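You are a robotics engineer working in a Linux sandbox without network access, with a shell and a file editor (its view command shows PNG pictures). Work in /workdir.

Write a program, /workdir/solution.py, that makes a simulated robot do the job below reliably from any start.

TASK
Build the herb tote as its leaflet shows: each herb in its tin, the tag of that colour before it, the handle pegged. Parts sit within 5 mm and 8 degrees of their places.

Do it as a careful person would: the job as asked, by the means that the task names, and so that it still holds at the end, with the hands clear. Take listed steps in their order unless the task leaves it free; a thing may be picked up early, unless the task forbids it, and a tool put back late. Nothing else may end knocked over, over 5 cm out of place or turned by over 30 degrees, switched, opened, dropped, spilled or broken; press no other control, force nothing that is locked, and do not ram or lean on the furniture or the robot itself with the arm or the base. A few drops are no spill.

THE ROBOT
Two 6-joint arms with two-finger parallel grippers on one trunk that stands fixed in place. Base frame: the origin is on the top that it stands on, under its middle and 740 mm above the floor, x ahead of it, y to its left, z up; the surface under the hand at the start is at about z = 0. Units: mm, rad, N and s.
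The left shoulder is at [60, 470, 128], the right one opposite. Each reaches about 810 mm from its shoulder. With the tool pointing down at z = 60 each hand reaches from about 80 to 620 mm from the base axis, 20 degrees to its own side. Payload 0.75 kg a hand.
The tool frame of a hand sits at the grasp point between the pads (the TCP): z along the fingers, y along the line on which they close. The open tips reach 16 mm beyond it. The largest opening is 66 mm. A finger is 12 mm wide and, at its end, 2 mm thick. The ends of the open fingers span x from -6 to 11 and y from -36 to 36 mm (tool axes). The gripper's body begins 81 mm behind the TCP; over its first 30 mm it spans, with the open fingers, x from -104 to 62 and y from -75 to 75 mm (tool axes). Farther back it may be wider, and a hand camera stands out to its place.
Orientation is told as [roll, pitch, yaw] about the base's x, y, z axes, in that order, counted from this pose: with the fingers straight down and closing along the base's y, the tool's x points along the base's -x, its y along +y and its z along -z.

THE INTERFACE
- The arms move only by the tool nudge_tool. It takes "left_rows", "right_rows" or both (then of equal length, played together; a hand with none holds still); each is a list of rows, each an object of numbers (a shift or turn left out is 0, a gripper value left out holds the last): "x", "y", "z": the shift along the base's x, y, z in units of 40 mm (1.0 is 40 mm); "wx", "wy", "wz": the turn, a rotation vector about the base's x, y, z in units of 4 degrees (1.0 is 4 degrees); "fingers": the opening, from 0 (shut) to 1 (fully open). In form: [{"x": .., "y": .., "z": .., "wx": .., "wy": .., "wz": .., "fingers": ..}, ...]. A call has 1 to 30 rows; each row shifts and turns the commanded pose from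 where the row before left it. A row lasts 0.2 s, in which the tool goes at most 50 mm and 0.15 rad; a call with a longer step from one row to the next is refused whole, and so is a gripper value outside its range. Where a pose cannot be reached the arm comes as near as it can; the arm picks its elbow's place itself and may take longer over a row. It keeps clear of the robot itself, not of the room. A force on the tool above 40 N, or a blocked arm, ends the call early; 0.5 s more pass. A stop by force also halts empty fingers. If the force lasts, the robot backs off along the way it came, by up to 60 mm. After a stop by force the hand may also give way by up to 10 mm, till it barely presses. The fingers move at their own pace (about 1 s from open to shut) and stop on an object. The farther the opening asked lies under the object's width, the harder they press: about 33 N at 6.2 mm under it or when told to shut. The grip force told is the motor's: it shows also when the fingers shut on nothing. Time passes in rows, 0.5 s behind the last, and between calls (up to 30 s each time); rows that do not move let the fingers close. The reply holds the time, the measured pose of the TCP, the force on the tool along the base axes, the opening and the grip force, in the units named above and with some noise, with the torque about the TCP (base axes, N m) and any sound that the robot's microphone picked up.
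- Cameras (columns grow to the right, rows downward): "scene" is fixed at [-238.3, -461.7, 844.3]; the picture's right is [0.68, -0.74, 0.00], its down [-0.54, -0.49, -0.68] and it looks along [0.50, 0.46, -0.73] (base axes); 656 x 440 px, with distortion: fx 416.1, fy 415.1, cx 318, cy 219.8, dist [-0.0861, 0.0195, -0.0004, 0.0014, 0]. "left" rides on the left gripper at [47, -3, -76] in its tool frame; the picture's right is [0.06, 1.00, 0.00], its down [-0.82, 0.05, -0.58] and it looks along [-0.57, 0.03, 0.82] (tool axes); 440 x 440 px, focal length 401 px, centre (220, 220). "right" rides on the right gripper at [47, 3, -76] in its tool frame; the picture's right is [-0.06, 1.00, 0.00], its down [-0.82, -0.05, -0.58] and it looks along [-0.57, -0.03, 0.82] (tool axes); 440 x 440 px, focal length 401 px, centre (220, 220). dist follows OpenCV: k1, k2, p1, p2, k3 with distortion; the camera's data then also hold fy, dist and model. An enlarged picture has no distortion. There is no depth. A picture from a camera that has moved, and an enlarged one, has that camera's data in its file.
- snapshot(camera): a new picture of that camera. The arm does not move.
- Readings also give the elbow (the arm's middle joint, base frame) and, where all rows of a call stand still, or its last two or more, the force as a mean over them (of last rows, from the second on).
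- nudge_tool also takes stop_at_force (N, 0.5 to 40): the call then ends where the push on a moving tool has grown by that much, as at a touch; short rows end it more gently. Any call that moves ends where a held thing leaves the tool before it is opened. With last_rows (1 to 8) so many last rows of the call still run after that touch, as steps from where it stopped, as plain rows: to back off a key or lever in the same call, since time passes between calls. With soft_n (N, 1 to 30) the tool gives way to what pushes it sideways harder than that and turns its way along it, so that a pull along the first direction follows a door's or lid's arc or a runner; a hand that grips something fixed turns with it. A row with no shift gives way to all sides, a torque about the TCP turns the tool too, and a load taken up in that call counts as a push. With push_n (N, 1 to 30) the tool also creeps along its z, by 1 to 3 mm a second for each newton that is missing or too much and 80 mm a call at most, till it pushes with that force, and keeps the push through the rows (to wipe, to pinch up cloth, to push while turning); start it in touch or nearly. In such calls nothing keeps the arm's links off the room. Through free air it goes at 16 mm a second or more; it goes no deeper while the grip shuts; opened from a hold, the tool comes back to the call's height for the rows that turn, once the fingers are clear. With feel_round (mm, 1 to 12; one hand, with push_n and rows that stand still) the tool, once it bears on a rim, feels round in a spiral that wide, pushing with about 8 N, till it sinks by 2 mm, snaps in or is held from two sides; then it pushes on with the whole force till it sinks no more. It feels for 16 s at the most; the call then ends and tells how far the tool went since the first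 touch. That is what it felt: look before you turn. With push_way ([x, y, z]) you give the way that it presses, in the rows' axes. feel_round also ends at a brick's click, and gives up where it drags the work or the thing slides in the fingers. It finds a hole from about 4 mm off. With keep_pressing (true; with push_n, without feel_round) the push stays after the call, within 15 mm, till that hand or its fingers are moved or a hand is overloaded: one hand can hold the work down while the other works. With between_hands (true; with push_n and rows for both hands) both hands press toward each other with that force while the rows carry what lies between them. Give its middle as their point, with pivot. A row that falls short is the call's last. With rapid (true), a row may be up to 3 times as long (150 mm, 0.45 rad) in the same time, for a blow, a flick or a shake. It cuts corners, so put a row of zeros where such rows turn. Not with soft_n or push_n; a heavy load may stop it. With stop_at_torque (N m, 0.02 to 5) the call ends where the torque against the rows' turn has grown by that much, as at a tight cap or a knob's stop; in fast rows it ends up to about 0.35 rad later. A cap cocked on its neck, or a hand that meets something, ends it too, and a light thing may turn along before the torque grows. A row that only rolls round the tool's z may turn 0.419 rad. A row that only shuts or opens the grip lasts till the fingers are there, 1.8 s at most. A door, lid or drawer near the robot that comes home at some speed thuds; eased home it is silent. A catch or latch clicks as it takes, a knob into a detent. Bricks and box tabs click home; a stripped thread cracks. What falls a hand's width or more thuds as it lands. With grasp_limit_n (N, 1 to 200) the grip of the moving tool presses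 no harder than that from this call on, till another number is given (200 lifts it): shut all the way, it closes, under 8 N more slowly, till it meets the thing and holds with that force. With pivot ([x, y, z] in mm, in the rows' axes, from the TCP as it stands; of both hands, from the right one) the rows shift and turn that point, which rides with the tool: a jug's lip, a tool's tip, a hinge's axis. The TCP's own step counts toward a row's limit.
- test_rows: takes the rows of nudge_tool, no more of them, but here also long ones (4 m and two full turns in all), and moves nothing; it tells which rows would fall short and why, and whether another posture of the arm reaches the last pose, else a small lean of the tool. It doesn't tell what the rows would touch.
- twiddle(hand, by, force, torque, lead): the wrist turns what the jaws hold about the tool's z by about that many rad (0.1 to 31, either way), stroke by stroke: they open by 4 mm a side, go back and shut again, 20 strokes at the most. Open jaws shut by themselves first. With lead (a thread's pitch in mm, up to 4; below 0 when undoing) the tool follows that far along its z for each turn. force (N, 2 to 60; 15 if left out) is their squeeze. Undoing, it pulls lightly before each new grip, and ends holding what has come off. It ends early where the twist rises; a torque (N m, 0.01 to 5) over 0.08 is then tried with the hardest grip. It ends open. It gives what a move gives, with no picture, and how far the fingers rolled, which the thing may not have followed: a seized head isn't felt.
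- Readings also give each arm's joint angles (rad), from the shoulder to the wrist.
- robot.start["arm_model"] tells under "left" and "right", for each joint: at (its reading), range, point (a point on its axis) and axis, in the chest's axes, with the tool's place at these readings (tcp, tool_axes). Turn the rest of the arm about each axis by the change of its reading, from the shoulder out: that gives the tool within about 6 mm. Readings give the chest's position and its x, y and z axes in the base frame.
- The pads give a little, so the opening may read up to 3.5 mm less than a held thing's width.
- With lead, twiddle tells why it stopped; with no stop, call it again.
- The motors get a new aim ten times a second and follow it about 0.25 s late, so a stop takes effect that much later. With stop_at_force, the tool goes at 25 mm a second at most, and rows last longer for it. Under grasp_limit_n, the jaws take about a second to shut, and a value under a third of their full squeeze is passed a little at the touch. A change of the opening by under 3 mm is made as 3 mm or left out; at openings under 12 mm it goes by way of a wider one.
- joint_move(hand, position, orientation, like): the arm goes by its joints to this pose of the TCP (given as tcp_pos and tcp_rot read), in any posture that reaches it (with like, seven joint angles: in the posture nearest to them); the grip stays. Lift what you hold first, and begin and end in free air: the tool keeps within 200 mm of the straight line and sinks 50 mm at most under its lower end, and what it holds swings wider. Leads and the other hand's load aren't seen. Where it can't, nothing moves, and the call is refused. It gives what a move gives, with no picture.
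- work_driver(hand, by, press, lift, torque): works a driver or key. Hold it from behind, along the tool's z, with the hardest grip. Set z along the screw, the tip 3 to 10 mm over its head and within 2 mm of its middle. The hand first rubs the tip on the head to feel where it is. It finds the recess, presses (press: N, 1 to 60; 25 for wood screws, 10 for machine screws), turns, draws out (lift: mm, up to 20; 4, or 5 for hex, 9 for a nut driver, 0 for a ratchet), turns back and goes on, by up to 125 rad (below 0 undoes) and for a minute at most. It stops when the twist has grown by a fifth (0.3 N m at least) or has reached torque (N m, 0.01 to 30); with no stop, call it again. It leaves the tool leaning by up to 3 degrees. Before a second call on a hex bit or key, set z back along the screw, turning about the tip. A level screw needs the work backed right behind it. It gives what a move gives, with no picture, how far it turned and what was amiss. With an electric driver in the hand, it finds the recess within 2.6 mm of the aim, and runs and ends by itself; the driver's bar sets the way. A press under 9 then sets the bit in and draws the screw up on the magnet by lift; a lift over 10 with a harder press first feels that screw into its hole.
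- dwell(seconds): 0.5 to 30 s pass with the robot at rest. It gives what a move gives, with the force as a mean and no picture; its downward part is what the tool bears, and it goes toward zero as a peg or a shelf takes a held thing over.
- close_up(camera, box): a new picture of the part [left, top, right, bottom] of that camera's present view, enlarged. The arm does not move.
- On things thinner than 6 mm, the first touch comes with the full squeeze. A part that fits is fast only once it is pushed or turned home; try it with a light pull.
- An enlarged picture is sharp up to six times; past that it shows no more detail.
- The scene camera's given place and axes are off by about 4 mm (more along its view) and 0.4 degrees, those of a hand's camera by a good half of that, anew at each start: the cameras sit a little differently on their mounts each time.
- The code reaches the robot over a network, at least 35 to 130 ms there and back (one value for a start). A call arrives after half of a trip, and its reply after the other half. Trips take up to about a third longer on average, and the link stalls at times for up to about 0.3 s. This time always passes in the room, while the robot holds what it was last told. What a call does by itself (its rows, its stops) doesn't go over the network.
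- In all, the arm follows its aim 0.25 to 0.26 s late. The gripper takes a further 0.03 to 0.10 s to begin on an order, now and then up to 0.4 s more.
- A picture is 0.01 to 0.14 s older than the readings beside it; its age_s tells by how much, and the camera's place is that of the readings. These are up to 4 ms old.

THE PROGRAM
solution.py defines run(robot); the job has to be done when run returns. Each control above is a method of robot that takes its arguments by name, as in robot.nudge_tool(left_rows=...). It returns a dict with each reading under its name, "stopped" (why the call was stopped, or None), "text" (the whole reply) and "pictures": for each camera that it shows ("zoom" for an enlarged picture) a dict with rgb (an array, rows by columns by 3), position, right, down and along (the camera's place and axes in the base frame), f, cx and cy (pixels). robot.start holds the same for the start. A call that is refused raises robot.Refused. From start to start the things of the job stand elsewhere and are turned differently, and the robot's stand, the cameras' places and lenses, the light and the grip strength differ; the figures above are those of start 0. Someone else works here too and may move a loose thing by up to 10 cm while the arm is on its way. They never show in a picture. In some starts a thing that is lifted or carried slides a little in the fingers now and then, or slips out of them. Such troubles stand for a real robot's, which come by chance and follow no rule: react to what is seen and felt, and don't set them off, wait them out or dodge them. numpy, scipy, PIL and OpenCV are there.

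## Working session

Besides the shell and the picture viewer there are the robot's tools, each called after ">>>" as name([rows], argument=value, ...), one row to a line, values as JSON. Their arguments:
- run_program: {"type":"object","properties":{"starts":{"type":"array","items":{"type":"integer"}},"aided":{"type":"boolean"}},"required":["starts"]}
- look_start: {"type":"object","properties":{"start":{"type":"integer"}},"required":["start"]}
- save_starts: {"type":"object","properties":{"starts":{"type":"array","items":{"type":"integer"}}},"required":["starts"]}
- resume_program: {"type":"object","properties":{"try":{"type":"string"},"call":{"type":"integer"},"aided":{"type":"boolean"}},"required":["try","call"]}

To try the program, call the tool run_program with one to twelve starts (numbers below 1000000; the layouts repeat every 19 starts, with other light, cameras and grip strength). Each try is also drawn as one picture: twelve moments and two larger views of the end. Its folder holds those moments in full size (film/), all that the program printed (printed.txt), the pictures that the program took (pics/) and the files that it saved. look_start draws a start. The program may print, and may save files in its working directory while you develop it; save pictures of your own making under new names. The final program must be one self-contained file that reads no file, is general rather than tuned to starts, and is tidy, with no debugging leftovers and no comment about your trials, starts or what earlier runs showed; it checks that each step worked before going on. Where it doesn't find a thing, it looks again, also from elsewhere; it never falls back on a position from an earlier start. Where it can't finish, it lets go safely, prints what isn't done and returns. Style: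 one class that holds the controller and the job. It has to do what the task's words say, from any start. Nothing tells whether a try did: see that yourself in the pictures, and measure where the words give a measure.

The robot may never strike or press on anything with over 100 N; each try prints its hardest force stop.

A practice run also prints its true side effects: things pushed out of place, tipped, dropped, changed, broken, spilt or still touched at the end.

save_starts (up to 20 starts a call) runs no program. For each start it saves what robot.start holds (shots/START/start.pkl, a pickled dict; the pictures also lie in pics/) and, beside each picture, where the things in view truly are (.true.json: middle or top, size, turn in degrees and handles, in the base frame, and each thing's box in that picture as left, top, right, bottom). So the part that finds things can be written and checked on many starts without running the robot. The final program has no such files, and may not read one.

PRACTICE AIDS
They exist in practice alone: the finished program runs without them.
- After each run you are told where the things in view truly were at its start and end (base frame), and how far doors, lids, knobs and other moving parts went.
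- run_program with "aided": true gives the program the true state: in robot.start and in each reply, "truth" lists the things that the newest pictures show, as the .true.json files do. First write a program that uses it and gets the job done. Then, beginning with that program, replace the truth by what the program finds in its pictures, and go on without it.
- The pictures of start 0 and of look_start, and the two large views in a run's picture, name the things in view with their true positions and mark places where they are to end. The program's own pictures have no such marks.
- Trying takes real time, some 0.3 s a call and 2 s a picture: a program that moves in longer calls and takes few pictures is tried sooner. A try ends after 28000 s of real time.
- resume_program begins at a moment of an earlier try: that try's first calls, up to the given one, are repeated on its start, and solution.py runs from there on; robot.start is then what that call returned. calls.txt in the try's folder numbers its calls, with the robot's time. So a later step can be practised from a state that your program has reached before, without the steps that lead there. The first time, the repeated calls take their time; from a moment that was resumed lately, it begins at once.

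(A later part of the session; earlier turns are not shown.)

```bash
cd /workdir; ls; ls src dev; wc -l src/*.py
```

```text
dev
old
pics
runs
shots
solution.py
src
start0
view
dev:
__pycache__
base.py
build.py
cache
cal0.py
cal1.py
cal2.py
cal3.py
cal4.py
ds.py
f1.py
kin1.py
kin10.py
kin11.py
kin12.py
kin2.py
kin3.py
kin4.py
kin5.py
kin6.py
kin7.py
kin8.py
kin9.py
mont.py
ortho.py
plot.py
r2.py
rect.py
tote.py

src:
00_head.py
10_solids.py
15_parts.py
20_arm.py
25_world.py
30_camera.py
35_survey.py
40_fit.py
   97 src/00_head.py
  118 src/10_solids.py
   76 src/15_parts.py
  168 src/20_arm.py
  107 src/25_world.py
   75 src/30_camera.py
  110 src/35_survey.py
  129 src/40_fit.py
  880 total
```

```bash
cd /workdir; cat src/00_head.py src/10_solids.py src/15_parts.py
```

```text
"""Builds the herb tote with two arms, from camera pictures and joint readings.

Lengths are in mm and angles in rad. Poses are 4 x 4 matrices in the base frame.
"""
import itertools
from types import SimpleNamespace as Record

import cv2
import numpy as np
from scipy.sparse.csgraph import dijkstra
from scipy.spatial import ConvexHull
from scipy.spatial.transform import Rotation

HANDS = ("left", "right")
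OTHER = {"left": "right", "right": "left"}
SIDE = {"left": 1.0, "right": -1.0}
X, Y, Z = np.eye(3)

SHOULDER = {hand: np.array([60.0, 470.0 * SIDE[hand], 128.0]) for hand in HANDS}
UPPER_ARM, FOREARM, HAND_LENGTH = np.array([59.55, 0.0, 300.0]), 300.0, 199.8
JOINT_LOW = np.array([-2.6, -1.6, 0.42, -2.98, 0.16, -2.98])
JOINT_HIGH = np.array([2.6, 1.18, 2.85, 2.98, 2.15, 2.98])
FULL_OPENING, TIP = 66.0, 17.0
SWING = np.array([400, 400, 320, 110, 200, 50])  # about how many mm a radian of each joint moves the hand

# A soft joint rests SAG * load behind its aim, give or take PLAY + PLAY_GAIN * |load|.
SAG = np.array([0.0, -2.6, -2.4, -11.0, -7.0, 0.0]) * 1e-3
PLAY = np.array([2.3, 3.8, 4.5, 2.8, 3.0, 2.8]) * 1e-3
PLAY_GAIN = np.array([0.0, 1.4, 0.4, 0.0, 0.0, 0.0]) * 1e-3

REST = {hand: np.array([0.3 * SIDE[hand], -0.5, 1.6, 0.0, 1.7, 0.0]) for hand in HANDS}
# Where the left camera goes to survey its half of the table (x, y, z), and the spot that it faces (x, y).
SURVEY = np.array([(200, 560, 430, 480, 380), (230, 420, 430, 330, 650), (180, 330, 430, 430, 80),
                   (380, 100, 420, 380, 420), (330, 60, 430, 400, 20), (130, 60, 420, 140, 0),
                   (130, 220, 430, 130, 200), (300, 260, 450, 300, 260), (470, 300, 440, 600, 280),
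                   (480, 470, 430, 620, 500), (420, 420, 450, 180, 340), (330, 480, 450, 330, 480),
                   (400, 660, 430, 470, 680), (170, 640, 430, 180, 640)], float)
AIM_DOUBT = 0.002  # how far a camera's aim may still be off after calibration
LEAFLET_ZONE, LEAFLET_FACING = np.array([590.0, 70.0, 130.0]), np.array([-0.866, 0.0, 0.5])


def unit(v):
    return v / np.maximum(np.linalg.norm(v, axis=-1, keepdims=True), 1e-12)


def joined(records):
    return Record(**{key: np.concatenate([vars(record)[key] for record in records]) for key in vars(records[0])})


def skew(v):
    x, y, z = np.moveaxis(np.asarray(v, float), -1, 0)
    zero = np.zeros_like(x)
    return np.stack([zero, -z, y, z, zero, -x, -y, x, zero], -1).reshape(x.shape + (3, 3))


def spin(vector):
    """The rotation matrices of rotation vectors."""
    angle = np.maximum(np.linalg.norm(vector, axis=-1), 1e-12)[..., None, None]
    cross = skew(vector) / angle
    return np.eye(3) + np.sin(angle) * cross + (1 - np.cos(angle)) * cross @ cross


def about(axis, angle):
    return spin(np.multiply.outer(angle, axis))


def spin_of(rotation):
    return Rotation.from_matrix(rotation).as_rotvec()


def pose(position=(0, 0, 0), rotation=np.eye(3)):
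    position = np.asarray(position, float)
    result = np.zeros(np.broadcast_shapes(position.shape[:-1], rotation.shape[:-2]) + (4, 4))
    result[..., :3, :3], result[..., :3, 3], result[..., 3, 3] = rotation, position, 1
    return result


def inverse(frame):
    back = np.swapaxes(frame[..., :3, :3], -1, -2)
    return pose(-(back @ frame[..., :3, 3:])[..., 0], back)


def apply(frame, points):
    return points @ np.swapaxes(frame[..., :3, :3], -1, -2) + (
        frame[:3, 3] if frame.ndim == 2 else frame[..., None, :3, 3])


def moved(frame, step):
    """A pose shifted by step[:3] and turned about its own origin by step[3:], in base axes."""
    return pose(frame[..., :3, 3] + step[..., :3], spin(step[..., 3:]) @ frame[..., :3, :3])


def step_between(start, end):
    turn = spin_of(end[..., :3, :3] @ np.swapaxes(start[..., :3, :3], -1, -2))
    return np.concatenate([end[..., :3, 3] - start[..., :3, 3], turn], -1)


# -------------------------------------------------------------------- solids

def box(x, y, z):
    return np.array(list(itertools.product(x, y, z)), float)


def ring(radius, z, sides=12):
    angle = np.arange(sides) * 2 * np.pi / sides
    return np.stack([radius * np.cos(angle), radius * np.sin(angle), np.full(sides, float(z))], 1)


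def drum(radius, low, high, top=None):
    return np.vstack([ring(radius, low), ring(radius if top is None else top, high)])


def convex(points):
    """A convex solid: its corners, its planes (padded to one count) and the ends of its edges."""
    hull = ConvexHull(points)
    _, first, face = np.unique(hull.equations.round(2) + 0.0, axis=0, return_index=True, return_inverse=True)
    ridges = [np.delete(hull.simplices[a], k) for a, beside in enumerate(hull.neighbors)
              for k, b in enumerate(beside) if a < b and face[a] != face[b]]
    return Record(corners=points[hull.vertices], planes=np.resize(hull.equations[first], (max(14, len(first)), 4)),
                  ridges=points[np.array(ridges)])


def dots_on(solids, spacing):
    """Points along the edges of solids."""
    dots = [np.linspace(a, b, int(np.linalg.norm(b - a) / spacing) + 2)
            for solid in solids for a, b in solid.ridges]
    return np.unique(np.vstack(dots).round(2), axis=0)


def balls_in(corners, cell):
    """Balls (x, y, z, radius) that fill a box."""
    low, size = corners.min(0), np.ptp(corners, axis=0)
    count = np.ceil(size / cell).astype(int)
    centres = low + (box(*map(range, count)) + 0.5) * size / count
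    return np.c_[centres, np.full(len(centres), 0.43 * np.linalg.norm(size / count))]


def gather(placed):
    """Arrays for quick tests, from (owner, pose, solid) entries."""
    planes, low, high = [], [], []
    for _, frame, solid in placed:
        normals, corners = solid.planes[:, :3] @ frame[:3, :3].T, apply(frame, solid.corners)
        planes.append(np.c_[normals, solid.planes[:, 3] - normals @ frame[:3, 3]])
        low.append(corners.min(0))
        high.append(corners.max(0))
    return Record(owners=[entry[0] for entry in placed], planes=np.array(planes, np.float32).reshape(-1, 14, 4),
                  low=np.reshape(low, (-1, 3)), high=np.reshape(high, (-1, 3)))


def gaps(world, points, radii, enough=25.0):
    """For each set of balls, its least distance from the solids of a world, up to `enough`."""
    result = np.full(points.shape[:-1], enough, np.float32)
    flat, least = np.ascontiguousarray(points.reshape(-1, 3).T, np.float32), result.reshape(-1)
    radii = np.broadcast_to(radii, result.shape).reshape(-1).astype(np.float32)
    low, high = flat - (radii + enough), flat + (radii + enough)
    for k in np.flatnonzero(((world.low < high.max(1)) & (world.high > low.min(1))).all(1)):
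        near = np.flatnonzero(low[2] < world.high[k, 2])
        for axis in (1, 0):
            near = near[(low[axis, near] < world.high[k, axis]) & (high[axis, near] > world.low[k, axis])]
        if len(near):
            sides = np.maximum(world.planes[k, :, :3] @ flat[:, near] + world.planes[k, :, 3:], -99)
            outside = np.maximum(world.low[k, :, None] - flat[:, near], flat[:, near] - world.high[k, :, None])
            bounds = np.linalg.norm(np.maximum(outside, 0), axis=0)
            distance = np.maximum(sides.max(0), np.where(bounds > 0, bounds, -99))
            least[near] = np.minimum(least[near], distance - radii[near])
    return result.min(-1)


def hidden(world, eye, points, slack=0.0):
    """Which points the solids, shrunk by `slack`, hide from the eye."""
    result = np.zeros(len(points), bool)
    rays = (eye - points).astype(np.float32)
    middle, radius = (world.low + world.high) / 2, np.linalg.norm(world.high - world.low, axis=1) / 2
    along = np.clip((middle - eye) @ unit(-rays).T, 0, np.linalg.norm(rays, axis=1))
    miss = ((middle - eye) ** 2).sum(1)[:, None] - 2 * along * ((middle - eye) @ unit(-rays).T) + along ** 2
    for k, close in enumerate(miss < radius[:, None] ** 2):
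        near = np.flatnonzero(close & ~result)
        if len(near):
            normals = world.planes[k, :, :3]
            depth, rate = normals @ points[near].T + world.planes[k, :, 3:] + slack, normals @ rays[near].T
            cross = -depth / np.where(np.abs(rate) < 1e-6, 1e-6, rate)
            enter = np.where(rate <= -1e-6, cross, 0).max(0)
            leave = np.where(rate > -1e-6, cross, 1).min(0)
            result[near] = np.maximum(enter, 0) < np.minimum(leave, 1)
    return result


# -------------------------------------------------------------------- the robot's shape

def finger_piece(*sections):
    """A stretch of the finger on the +y side of the shut gripper, from (z, x range, y range) cuts."""
    return convex(np.vstack([box(x, y, (z,)) for z, x, y in sections]))


FINGER_CUTS = ((TIP, (-1, 8), (0, 1.8)), (0, (-9, 13), (1.5, 9.5)), (-30, (-22, 20), (4, 24.5)),
               (-45, (-27, 28), (5.5, 28)), (-68, (-21, 21), (7.5, 28)))
FINGER = [finger_piece(a, b) for a, b in zip(FINGER_CUTS, FINGER_CUTS[1:])]
FINGER_DOTS = dots_on(FINGER, 7.0)
# Boxes of the arm: index of the link frame, corners, size of the balls that stand for the box.
ARM_BOXES = ((1, box((-22, 22), (-50, 50), (-25, 75)), 60), (1, box((-17, 17), (-22, 22), (75, 270)), 50),
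             (1, box((-22, 85), (-50, 50), (265, 328)), 60), (2, box((-24, 24), (-52, 52), (-25, 80)), 55),
             (2, box((-20, 20), (-24, 24), (80, 215)), 48), (3, box((-26, 26), (-36, 36), (-90, 22)), 40),
             (4, box((-30, 30), (-33, 33), (0, 75)), 40), (5, box((-40, 16), (-22, 22), (-132, -96)), 30),
             (5, box((-22, 22), (-75, 75), (-96, -68)), 22), (5, box((22, 63), (-12, 12), (-98, -72)), 21),
             (5, box((-112, -62), (-22, 22), (-135, -90)), 26), (5, box((-62, -40), (-16, 16), (-132, -112)), 32))
ARM_SOLIDS = [(link, convex(corners)) for link, corners, _ in ARM_BOXES]
ARM_BALLS = [(link, balls_in(corners, cell)) for link, corners, cell in ARM_BOXES]
HAND_BALLS = np.vstack([balls for link, balls in ARM_BALLS if link == 5])
FOOT = [convex(drum(106, 0, 22)), convex(drum(68, 22, 82)), convex(drum(60, 82, 150)),
        convex(box((-205, -60), (-48, 48), (0, 72)))]
TRUNK = [convex(drum(47, 0, 50)), convex(drum(40, 50, 115)),
         convex(np.vstack([ring(27, 90), ring(28, 580) - 160 * X])), convex(box((-190, -60), (-60, 60), (580, 760)))]
TABLE = convex(box((-400, 900), (-1200, 1200), (-200, 0)))
WALL = convex(box((725, 900), (-1200, 1200), (0, 1200)))


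# -------------------------------------------------------------------- the parts

def depth_in(solids, points):
    """How deep points lie in a set of solids; negative outside."""
    return -np.min([(points @ solid.planes[:, :3].T + solid.planes[:, 3]).max(-1) for solid in solids], axis=0)


def creases(solids, spacing):
    """Points and directions along those edges that remain when solids are joined."""
    rows, turn = [], (np.arange(24) + 0.5) * np.pi / 12
    for a, b in np.concatenate([solid.ridges for solid in solids]):
        along, count = unit(b - a), max(1, round(np.linalg.norm(b - a) / spacing))
        across = unit(np.cross(along, np.eye(3)[np.abs(along).argmin()]))
        points = a + np.outer((np.arange(count) + 0.5) / count, b - a)
        inside = (depth_in(solids, points[:, None] + 0.5 * about(along, turn) @ across) > 0).mean(1)
        rows += [np.r_[point, along] for point in points[(np.abs(inside - 0.5) > 0.1) & (inside < 0.95)]]
    rows = np.array(rows)
    return rows[np.unique(rows[:, :3].round(), axis=0, return_index=True)[1]]


def circle(radius, z, x=0.0, count=24):
    points = ring(radius, 0, count)
    return np.hstack([points + (x, 0, z), np.cross(Z, points) / radius])


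def shape(colour, pieces, circles=(), outline=(), spacing=6.0):
    """A part's model: convex solids, sharp edges, and the (z, radius) outline of a round one."""
    solids = [convex(piece) for piece in pieces]
    corners = np.vstack(pieces)
    return Record(colour=colour, solids=solids, dots=dots_on(solids, 9.0), outline=np.reshape(outline, (-1, 2)),
                  edges=np.vstack(([] if len(outline) else [creases(solids, spacing)]) + list(circles)),
                  middle=(corners.min(0) + corners.max(0)) / 2, size=np.ptp(corners, axis=0))


def both(piece, axis):
    return [piece, piece * (1 - 2 * axis)]


def slab(half, *corners):
    """A prism, 2 * half thick along x, from its (y, z) corners."""
    return np.array([(x, y, z) for x in (-half, half) for y, z in corners], float)


def plug(colour, top):
    return shape(colour, [drum(19, 0, 76, 22), drum(23, 76, top - 14, 20), drum(20, top - 14, top, 14)],
                 [circle(19, 0)], np.linspace((5, 19.2), (70, 21.8), 14))


SLOT_X, SLAT_Y, TIN_X, PEG_X = 151.5, 43.0, (-96.0, -32.0, 32.0, 96.0), 167.5
DECK, NOTCH_Z, HOLE_Z = 12.0, 53.5, 193.25
COLOURS, HERBS = ("blue", "pink", "yellow", "white"), ("basil", "sage", "chives", "parsley")
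SHAPES = {
    "floor": shape("pine", [box((-158, 158), (-42, 42), (0, DECK))] + both(box((-170, 170), (42, 50), (0, 36)), Y)
                   + both(box((158, 170), (-42, 42), (0, 36)), X) + both(box((133, 145), (-42, 42), (DECK, 36)), X)),
    "holder": shape("brown", [box((-131.5, 131.5), (-41, 41), (0, 16))], [circle(28.25, 16, x) for x in TIN_X]),
    "board": shape("green", [box((-6, 6), (-41, 41), (0, 24)), box((-6, 6), (-56, 56), (24, NOTCH_Z)),
                             box((-6, 6), (-38.5, 38.5), (NOTCH_Z, 74)),
                             slab(6, (-34, 74), (34, 74), (21.2, 185), (-21.2, 185)),
                             slab(6, (-21, 201.5), (21, 201.5), (21, 212), (13, 220), (-13, 220), (-21, 212))]
                   + both(box((-6, 6), (47.5, 56), (NOTCH_Z, 74)), Y) + both(box((-6, 6), (10, 21), (185, 201.5)), Y)),
    "slat": shape("pine", [box((-172, 172), (-4, 4), (12, 34)), box((-145, 145), (-4, 4), (0, 12))]
                  + both(box((159, 172), (-4, 4), (0, 12)), X)),
    "handle": shape("brown", [box((-184, 184), (-9, 9), (-7, 7))],
                    [circle(4.4, z, x, 10) for x in (-PEG_X, PEG_X) for z in (-7, 7)]),
    "peg": shape("red", [drum(3.4, 0, 18), drum(7, 18, 40)], [circle(4.9, 40, count=12), circle(6.9, 18.5, count=12)],
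                 [(z, 3.4) for z in range(4, 17, 2)] + [(z, 7) for z in range(20, 37, 2)]),
    "stand": shape("brown", [box((-102.5, 102.5), (-53, 53), (0, 29))]),
    "rail": shape("brown", [box((-115, 115), (-18, 18), (0, 6)), box((-115, 115), (-3.5, 3.5), (6, 50))]),
    "rack": shape("brown", [box((-100, 100), (-60, 60), (0, 5))] + both(box((85, 100), (-60, 60), (5, 19)), X)),
    "basil": plug("basil", 126), "sage": plug("sage", 132), "chives": plug("chives", 148), "parsley": plug("parsley", 124)}
for colour in COLOURS:
    SHAPES[colour + " tin"] = shape(colour, [drum(26.5, 0, 80)], [circle(26, 0), circle(26.3, 77.3), circle(25.3, 80)],
                                    [(z, 26) for z in range(6, 76, 5)])
    SHAPES[colour + " tag"] = shape(colour, [box((-22, 22), (-4, 0), (-19, 19)), box((-13, 13), (0, 12), (3, 6)),
                                             box((-13, 13), (9, 12), (-10, 3))], spacing=3.0)
```

```bash
cd /workdir; cat src/20_arm.py src/25_world.py src/30_camera.py
```

```text
class ToteBuilder:
    """The controller and the job."""

    def __init__(self, robot):
        self.robot = robot
        self.random = np.random.default_rng(0)
        self.offset = {hand: np.zeros(6) for hand in HANDS}
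        self.read, self.width, self.aim = {}, {}, {}
        self.take_readings(robot.start)
        self.way = {hand: np.zeros(6) for hand in HANDS}
        for hand in HANDS:
            self.aim[hand] = self.read[hand] + self.lead(hand, self.read[hand], np.zeros(6))
        self.parts, self.held, self.keep_out = {}, {}, []
        self.given_mount = {"scene": np.eye(4)}
        for hand in HANDS:
            self.given_mount[hand] = inverse(self.tool(hand)) @ self.given_pose(robot.start["pictures"][hand])
        self.mount = dict(self.given_mount)
        self.lens = {camera: robot.start["pictures"][camera] for camera in self.mount}

    # ---------------------------------------------------------------- kinematics

    @staticmethod
    def links(hand, q):
        """The frames of turret, upper arm, forearm, wrist fork, wrist and tool."""
        shifts = (SHOULDER[hand], 0 * Z, UPPER_ARM, FOREARM * Z, 0 * Z, HAND_LENGTH * Z)
        frames = []
        for index, (shift, axis) in enumerate(zip(shifts, (Z, Y, Y, Z, Y, Z))):
            joint = pose(shift, about(axis, q[..., index]))
            frames.append(frames[-1] @ joint if frames else joint)
        return frames

    def tool(self, hand, q=None):
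        return self.links(hand, self.joints(hand) if q is None else q)[-1]

    def joints(self, hand):
        return self.read[hand] + self.offset[hand]

    @staticmethod
    def solve(hand, tool):
        """The joint angles for tool poses; a pose beyond reach gives a stretched arm."""
        wrist = tool[..., :3, 3] - HAND_LENGTH * tool[..., :3, 2] - SHOULDER[hand]
        upper, crook = np.linalg.norm(UPPER_ARM), np.arctan2(UPPER_ARM[0], UPPER_ARM[2])
        cosine = ((wrist ** 2).sum(-1) - upper ** 2 - FOREARM ** 2) / (2 * upper * FOREARM)
        bend = np.arccos(np.clip(cosine, -1, 1))
        turret = np.arctan2(wrist[..., 1], wrist[..., 0])
        lean = np.arctan2(np.hypot(wrist[..., 0], wrist[..., 1]), wrist[..., 2])
        lean = lean - np.arctan2(FOREARM * np.sin(bend), upper + FOREARM * np.cos(bend))
        rest = about(Y, -lean - bend) @ about(Z, -turret) @ tool[..., :3, :3]
        return np.stack([turret, lean - crook, bend + crook,
                         np.arctan2(rest[..., 1, 2], rest[..., 0, 2]),
                         np.arccos(np.clip(rest[..., 2, 2], -1, 1)),
                         np.arctan2(rest[..., 2, 1], -rest[..., 2, 0])], -1)

    def leeway(self, hand, q):
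        """How far the joints are from their nearest limit; negative beyond it."""
        read = q - self.offset[hand]
        return np.minimum(read - JOINT_LOW, JOINT_HIGH - read).min(-1)

    def jacobian(self, hand, q, point):
        frames = self.links(hand, q)
        axes = np.array([frame[:3, k] for frame, k in zip(frames, (2, 1, 1, 2, 1, 2))])
        origins = np.array([frame[:3, 3] for frame in frames])
        return np.hstack([np.cross(axes, point - origins), axes]).T

    def lead(self, hand, q, way):
        """By how much the aim has to lead the joints while they move that way."""
        frames = self.links(hand, q)
        elbow, wrist, tool = frames[2][..., :3, 3], frames[3][..., :3, 3], frames[5]
        masses = ((0.8, 0.3 * SHOULDER[hand] + 0.7 * elbow, 1), (0.32, 0.67 * elbow + 0.33 * wrist, 2),
                  (0.41, 0.2 * elbow + 0.8 * wrist, 3),
                  (0.9, wrist + 85 * tool[..., :3, 2] - 12 * tool[..., :3, 0], 5))
        load = np.zeros(q.shape)
        for joint, (frame, k) in enumerate(zip(frames, (2, 1, 1, 2, 1, 2))):
            moment = sum(mass * (at - frame[..., :3, 3]) for mass, at, last in masses if last >= joint)
            load[..., joint] = 9.81e-3 * (moment[..., 0] * frame[..., 1, k] - moment[..., 1] * frame[..., 0, k])
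        return SAG * load + way * (PLAY + PLAY_GAIN * np.abs(load))

    # ---------------------------------------------------------------- motion

    def call(self, name, **arguments):
        reply = getattr(self.robot, name)(**arguments)
        if "left_tcp_pos" in reply:
            self.take_readings(reply)
        return reply

    def take_readings(self, reply):
        for hand in HANDS:
            turn = Rotation.from_euler("xyz", reply[hand + "_tcp_rot"]).as_matrix() @ np.diag([-1, 1, -1])
            self.read[hand] = self.solve(hand, pose(reply[hand + "_tcp_pos"], turn))
            self.width[hand] = reply[hand + "_gripper_width"]

    def send(self, hand, aims, opening=None, **options):
        """Plays a list of joint aims as rows. Tells whether all of them ran."""
        start = self.aim[hand]
        chain = [start]
        for aim in aims:
            step = step_between(*self.tool(hand, np.array([chain[-1], aim])))
            count = int(max(np.linalg.norm(step[:3]) / 46, np.linalg.norm(step[3:]) / 0.14)) + 1
            chain += list(np.linspace(chain[-1], aim, count + 1)[1:])
        tools = self.tool(hand, np.array(chain))
        steps = step_between(tools[:-1], tools[1:]) / np.repeat([40, np.radians(4)], 3)
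        rows = [dict(zip(("x", "y", "z", "wx", "wy", "wz"), step.tolist())) for step in steps]
        if opening is not None:
            rows[0]["fingers"] = float(np.clip(opening / FULL_OPENING, 0, 1))
        for first in range(0, len(rows), 30):
            reply = self.call("nudge_tool", **{hand + "_rows": rows[first:first + 30]}, **options)
            if reply["stopped"] or "reach" in reply["text"]:
                self.aim[hand] = self.read[hand].copy()
                return False
        self.aim[hand] = chain[-1]
        return True

    def follow(self, hand, path, pace=36.0, opening=None, learn=0.6, **options):
        """Moves along joint waypoints, at most `pace` mm a row, making up for sag and friction."""
        points = np.vstack([self.joints(hand), path])
        steps = np.diff(points, axis=0)
        lengths = np.abs(steps) @ SWING
        lengths = np.maximum(lengths, 260 * np.abs(steps).max(1))
        marks = np.r_[0, np.cumsum(lengths + 1e-9)]
        count = int(np.ceil(marks[-1] / pace * 1.2))
        share = np.arange(1, count + 1) / count
        along = marks[-1] * (share - 0.06 * np.sin(2 * np.pi * share))
        wanted = np.stack([np.interp(along, marks, points[:, j]) for j in range(6)], 1) - self.offset[hand]
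        leads = [self.lead(hand, wanted, way) for way in (-1, 1)]
        at, aim, way, driven, aims = self.read[hand], self.aim[hand], self.way[hand], np.zeros(6, bool), []
        for q, down, up in zip(wanted, *leads):
            moving = np.abs(q - at) > 1.5e-4
            way, at = np.where(moving, np.sign(q - at), way), np.where(moving, q, at)
            aim, driven = np.where(moving, q + np.where(way > 0, up, down), aim), driven | moving
            aims.append(aim)
        if not self.send(hand, aims + aims[-1:], opening, **options):
            return False
        self.way[hand] = way
        now = self.read[hand]
        self.aim[hand] = aim + learn * driven * (now + self.lead(hand, now, way) - aim)
        return True

    def settle(self, hand, goal, point=None, lever=60.0, within=0.6, tries=6, loose=Z):
        """Closes in on a tool pose, moving only those joints that are worth their friction."""
        point = goal[:3, 3] if point is None else point
        at_point = inverse(goal) @ pose(point)
        weight = np.diag(np.repeat([1.0, lever], 3))
        weight[:3, :3] -= 0.65 * np.outer(loose, loose)
        for attempt in range(tries + 1):
            q = self.joints(hand)
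            error = weight @ step_between(self.tool(hand) @ at_point, pose(point))
            if np.linalg.norm(error) < within or attempt == tries:
                break
            jacobian = weight @ self.jacobian(hand, q, point)
            reach = np.linalg.norm(jacobian, axis=0)
            best, change = error @ error, None
            for chosen in map(np.array, itertools.product((False, True), repeat=6)):
                used = jacobian * chosen
                step = np.linalg.solve(used.T @ used + np.eye(6), used.T @ error)
                doubt = chosen * reach * np.where(step * self.way[hand] > 0, 1.0e-3, 1.4e-3)
                cost = np.sum((used @ step - error) ** 2) + doubt @ doubt
                if cost < best - 1e-9:
                    best, change = cost, step
            if change is None or not self.follow(hand, [q + change]):
                break
        return np.linalg.norm(error)

    def line(self, hand, start, end, spacing=8.0):
        """Joint waypoints along the straight way between two tool poses."""
        step = step_between(start, end)
        count = int(max(np.linalg.norm(step[:3]), 150 * np.linalg.norm(step[3:])) / spacing) + 1
        return self.solve(hand, moved(start, np.arange(1, count + 1)[:, None] / count * step))

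    # ---------------------------------------------------------------- the world as solids

    def arm_solids(self, hand, q=None, opening=None):
        frames = self.links(hand, self.joints(hand) if q is None else q)
        half = (self.width[hand] if opening is None else opening) / 2
        placed = [(hand, frames[link], solid) for link, solid in ARM_SOLIDS]
        for side in (1, -1):
            finger = frames[5] @ pose(side * half * Y, np.diag([1, side, 1]))
            placed += [(hand, finger, solid) for solid in FINGER]
        return placed

    @staticmethod
    def fixed_solids():
        return ([("trunk", np.eye(4), solid) for solid in TRUNK]
                + [("foot", pose(SHOULDER[hand] * [1, 1, 0]), solid) for hand in HANDS for solid in FOOT])

    def part_solids(self, without=()):
        return [(name, self.where(name), solid) for name, part in self.parts.items()
                if name not in without for solid in part.shape.solids]

    def where(self, name):
        for hand, hold in self.held.items():
            if hold.name == name:
                return self.tool(hand) @ hold.grip
        return self.parts[name].pose

    def obstacles(self, hand, without=(), other_arm=True):
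        """All that this arm has to keep clear of, apart from what it holds."""
        without = list(without) + ([self.held[hand].name] if hand in self.held else [])
        room = [("room", np.eye(4), solid) for solid in [TABLE, WALL] + self.keep_out]
        return gather(self.part_solids(without) + self.fixed_solids() + room
                      + (self.arm_solids(OTHER[hand]) if other_arm else []))

    @staticmethod
    def hand_balls(opening, load=None):
        """The gripper, and the dots of what it carries, as balls in the tool's frame."""
        fingers = FINGER_DOTS + opening / 2 * Y
        dots = np.vstack([fingers, fingers * [1, -1, 1]] + ([] if load is None else [load]))
        return np.vstack([np.c_[dots, np.zeros(len(dots))], HAND_BALLS + [0, 0, 0, 2]])

    def load(self, hand):
        hold = self.held.get(hand)
        return apply(hold.grip, self.parts[hold.name].shape.dots) if hold else None

    def clearance(self, hand, q, world, balls, enough=25.0):
        """The least gap of the arm, at each set of joint angles, to the world and to itself."""
        frames = self.links(hand, np.atleast_2d(q))
        near = apply(frames[5], balls[:, :3])
        arm = [(apply(frames[link], part[:, :3]), part[:, 3] + 4) for link, part in ARM_BALLS[2:] if link < 5]
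        points = np.concatenate([near] + [at for at, _ in arm], 1)
        gap = gaps(world, points, np.concatenate([balls[:, 3]] + [radius for _, radius in arm]), enough)
        for link, length, radius in ((1, 300, 42), (2, 235, 30)):
            local = apply(inverse(frames[link]), near)
            local[..., 2] -= np.clip(local[..., 2], 0, length)
            gap = np.minimum(gap, (np.linalg.norm(local, axis=-1) - balls[:, 3]).min(1) - radius + 15)
        return gap

    def route(self, hand, goal, start=None, world=None, balls=None, margin=18.0):
        """Joint waypoints to a goal through free air, or None."""
        start = self.joints(hand) if start is None else start
        world = self.obstacles(hand) if world is None else world
        balls = self.hand_balls(self.width[hand], self.load(hand)) if balls is None else balls
        reach = SWING + 0.6 * max(0.0, np.linalg.norm(balls[:, :3], axis=1).max() - 150)
        ends = np.array([start, goal])
        at_ends = self.clearance(hand, ends, world, balls)

        def free(a, b):
            q = np.linspace(a, b, int(np.abs(b - a) @ reach / 16) + 3)[1:-1]
            needed = np.minimum(margin, (at_ends - 1 + 0.1 * np.abs(q[:, None] - ends) @ reach).min(1))
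            return all((self.clearance(hand, q[k::4], world, balls) > needed[k::4]).all()
                       for k in (2, 0, 1, 3) if len(q) > k)

        if free(start, goal):
            return [goal]
        nodes = ends
        for spread in (0.5, 1.0, 1.6):
            fresh = start + self.random.choice([0, 0, 0.25, 0.5, 0.75, 1, 1], (60, 1)) * (goal - start)
            fresh += spread * (self.random.normal(size=(60, 6)) * [0.15, 0.25, 0.25, 0.4, 0.35, 0.5] - [0, 0.4, 0, 0, 0, 0])
            tools = self.tool(hand, ends)
            backs = [pose(rise * Z) @ tools @ pose(-back * Z) for rise, back in ((70, 0), (0, 70), (150, 0), (100, 80))]
            fresh = np.vstack([fresh, self.solve(hand, np.vstack([pose(20 * spread * Z) @ t for t in backs]))])
            fresh = fresh[self.leeway(hand, fresh) > 0.02]
            nodes = np.vstack([nodes, fresh[self.clearance(hand, fresh, world, balls) > margin]])
            cost = np.linalg.norm((nodes[:, None] - nodes) * reach, axis=-1) + 30
            cost[0, 1], passed = np.inf, set()
            for _ in range(45):
                before = dijkstra(cost, indices=0,
                                  return_predecessors=True)[1]
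                chain = [1]
                while chain[0] > 0:
                    chain.insert(0, before[chain[0]])
                if chain[0] < 0:
                    break
                for a, b in zip(chain, chain[1:]):
                    if (a, b) not in passed and not free(nodes[a], nodes[b]):
                        cost[a, b] = cost[b, a] = np.inf
                        break
                    passed.add((a, b))
                else:
                    return list(nodes[chain[1:]])
        return None

    def travel(self, hand, goal, opening=None):
        """Goes to a set of joint angles through free air. Tells whether it got there."""
        path = self.route(hand, goal)
        return path is not None and self.follow(hand, path, opening=opening)

    # ---------------------------------------------------------------- cameras

    @staticmethod
    def given_pose(picture):
        axes = np.array([picture["right"], picture["down"], picture["along"]], float).T
        return pose(picture["position"], Rotation.from_matrix(axes).as_matrix())

    def place_view(self, view):
        """Works out where the camera truly was."""
        if view.camera in HANDS:
            view.tool = self.tool(view.camera, view.read[view.camera] + self.offset[view.camera])
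            view.pose = view.tool @ self.mount[view.camera]
        else:
            view.pose = view.given @ self.mount["scene"]

    def look(self, camera, window=None):
        """A picture without distortion: all that the camera sees, or an enlarged window of it."""
        height, width = self.lens[camera]["rgb"].shape[:2]
        window = [0, 0, width, height] if window is None else [int(round(edge)) for edge in window]
        picture = self.call("close_up", camera=camera, box=window)["pictures"]["zoom"]
        given = self.given_pose(picture)
        if camera in HANDS:
            self.read[camera] = self.solve(camera, given @ inverse(self.given_mount[camera]))
        view = Record(camera=camera, rgb=np.ascontiguousarray(picture["rgb"], np.uint8), focal=picture["f"],
                      centre=np.array([picture["cx"], picture["cy"]]) - 0.5, given=given,
                      read=dict(self.read), width=dict(self.width))
        self.place_view(view)
        return view

    def present(self, camera):
        """The camera as it stands now, without a picture."""
        lens = self.lens[camera]
        view = Record(camera=camera, focal=lens["f"], centre=np.array([lens["cx"], lens["cy"]]) - 0.5,
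                      given=self.given_pose(lens), read=dict(self.read), width=dict(self.width))
        self.place_view(view)
        return view

    def look_at(self, camera, points, border=1.08):
        """An enlarged picture round some points, or None where the camera can't have them in view."""
        size = np.array(self.lens[camera]["rgb"].shape[1::-1], float)
        pixels = self.project(self.present(camera), points)
        if ((pixels > 0) & (pixels < size)).all(1).mean() < 0.2:
            return None
        low, high = np.clip(pixels.min(0), 0, size), np.clip(pixels.max(0), 0, size)
        half = size / 2 * np.clip(((high - low) / size).max() * border, 1 / 6, 1)
        middle = np.clip((low + high) / 2, half, size - half)
        return self.look(camera, np.r_[middle - half, middle + half])

    @staticmethod
    def project(view, points):
        local = (points - view.pose[:3, 3]) @ view.pose[:3, :3]
        return local[..., :2] / np.maximum(local[..., 2:], 1.0) * view.focal + view.centre

    @staticmethod
    def rays(view, pixels):
        return np.c_[(pixels - view.centre) / view.focal, np.ones(len(pixels))] @ view.pose[:3, :3].T

    def aiming(self, hand, eyes, targets, rolls):
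        """Joint angles that put the hand's camera at the eyes, facing the targets."""
        along = unit(np.asarray(targets, float) - eyes)
        outward = unit((eyes - SHOULDER[hand]) * [1, 1, 0])
        right = unit(np.cross(-outward - Z, along))
        axes = np.stack([right, np.cross(along, right), along], -1) @ about(Z, rolls)
        return self.solve(hand, pose(eyes, axes) @ inverse(self.mount[hand]))


    def vantages(self, hand, target, near, far, count=2500):
        """Free postures in which the hand's camera faces a spot, and where the camera then is."""
        ways = unit(self.random.normal(size=(count, 3)))
        ways[:, 2] = np.abs(ways[:, 2])
        eyes = target + ways * self.random.uniform(near, far, (count, 1))
        q = self.aiming(hand, eyes, target, self.random.uniform(-np.pi, np.pi, count))
        good = np.flatnonzero((self.leeway(hand, q) > 0.06) & (q[:, 4] > 0.5))[:400]
        good = good[self.clearance(hand, q[good], self.obstacles(hand), self.hand_balls(FULL_OPENING)) > 20]
        return q[good], eyes[good]
```

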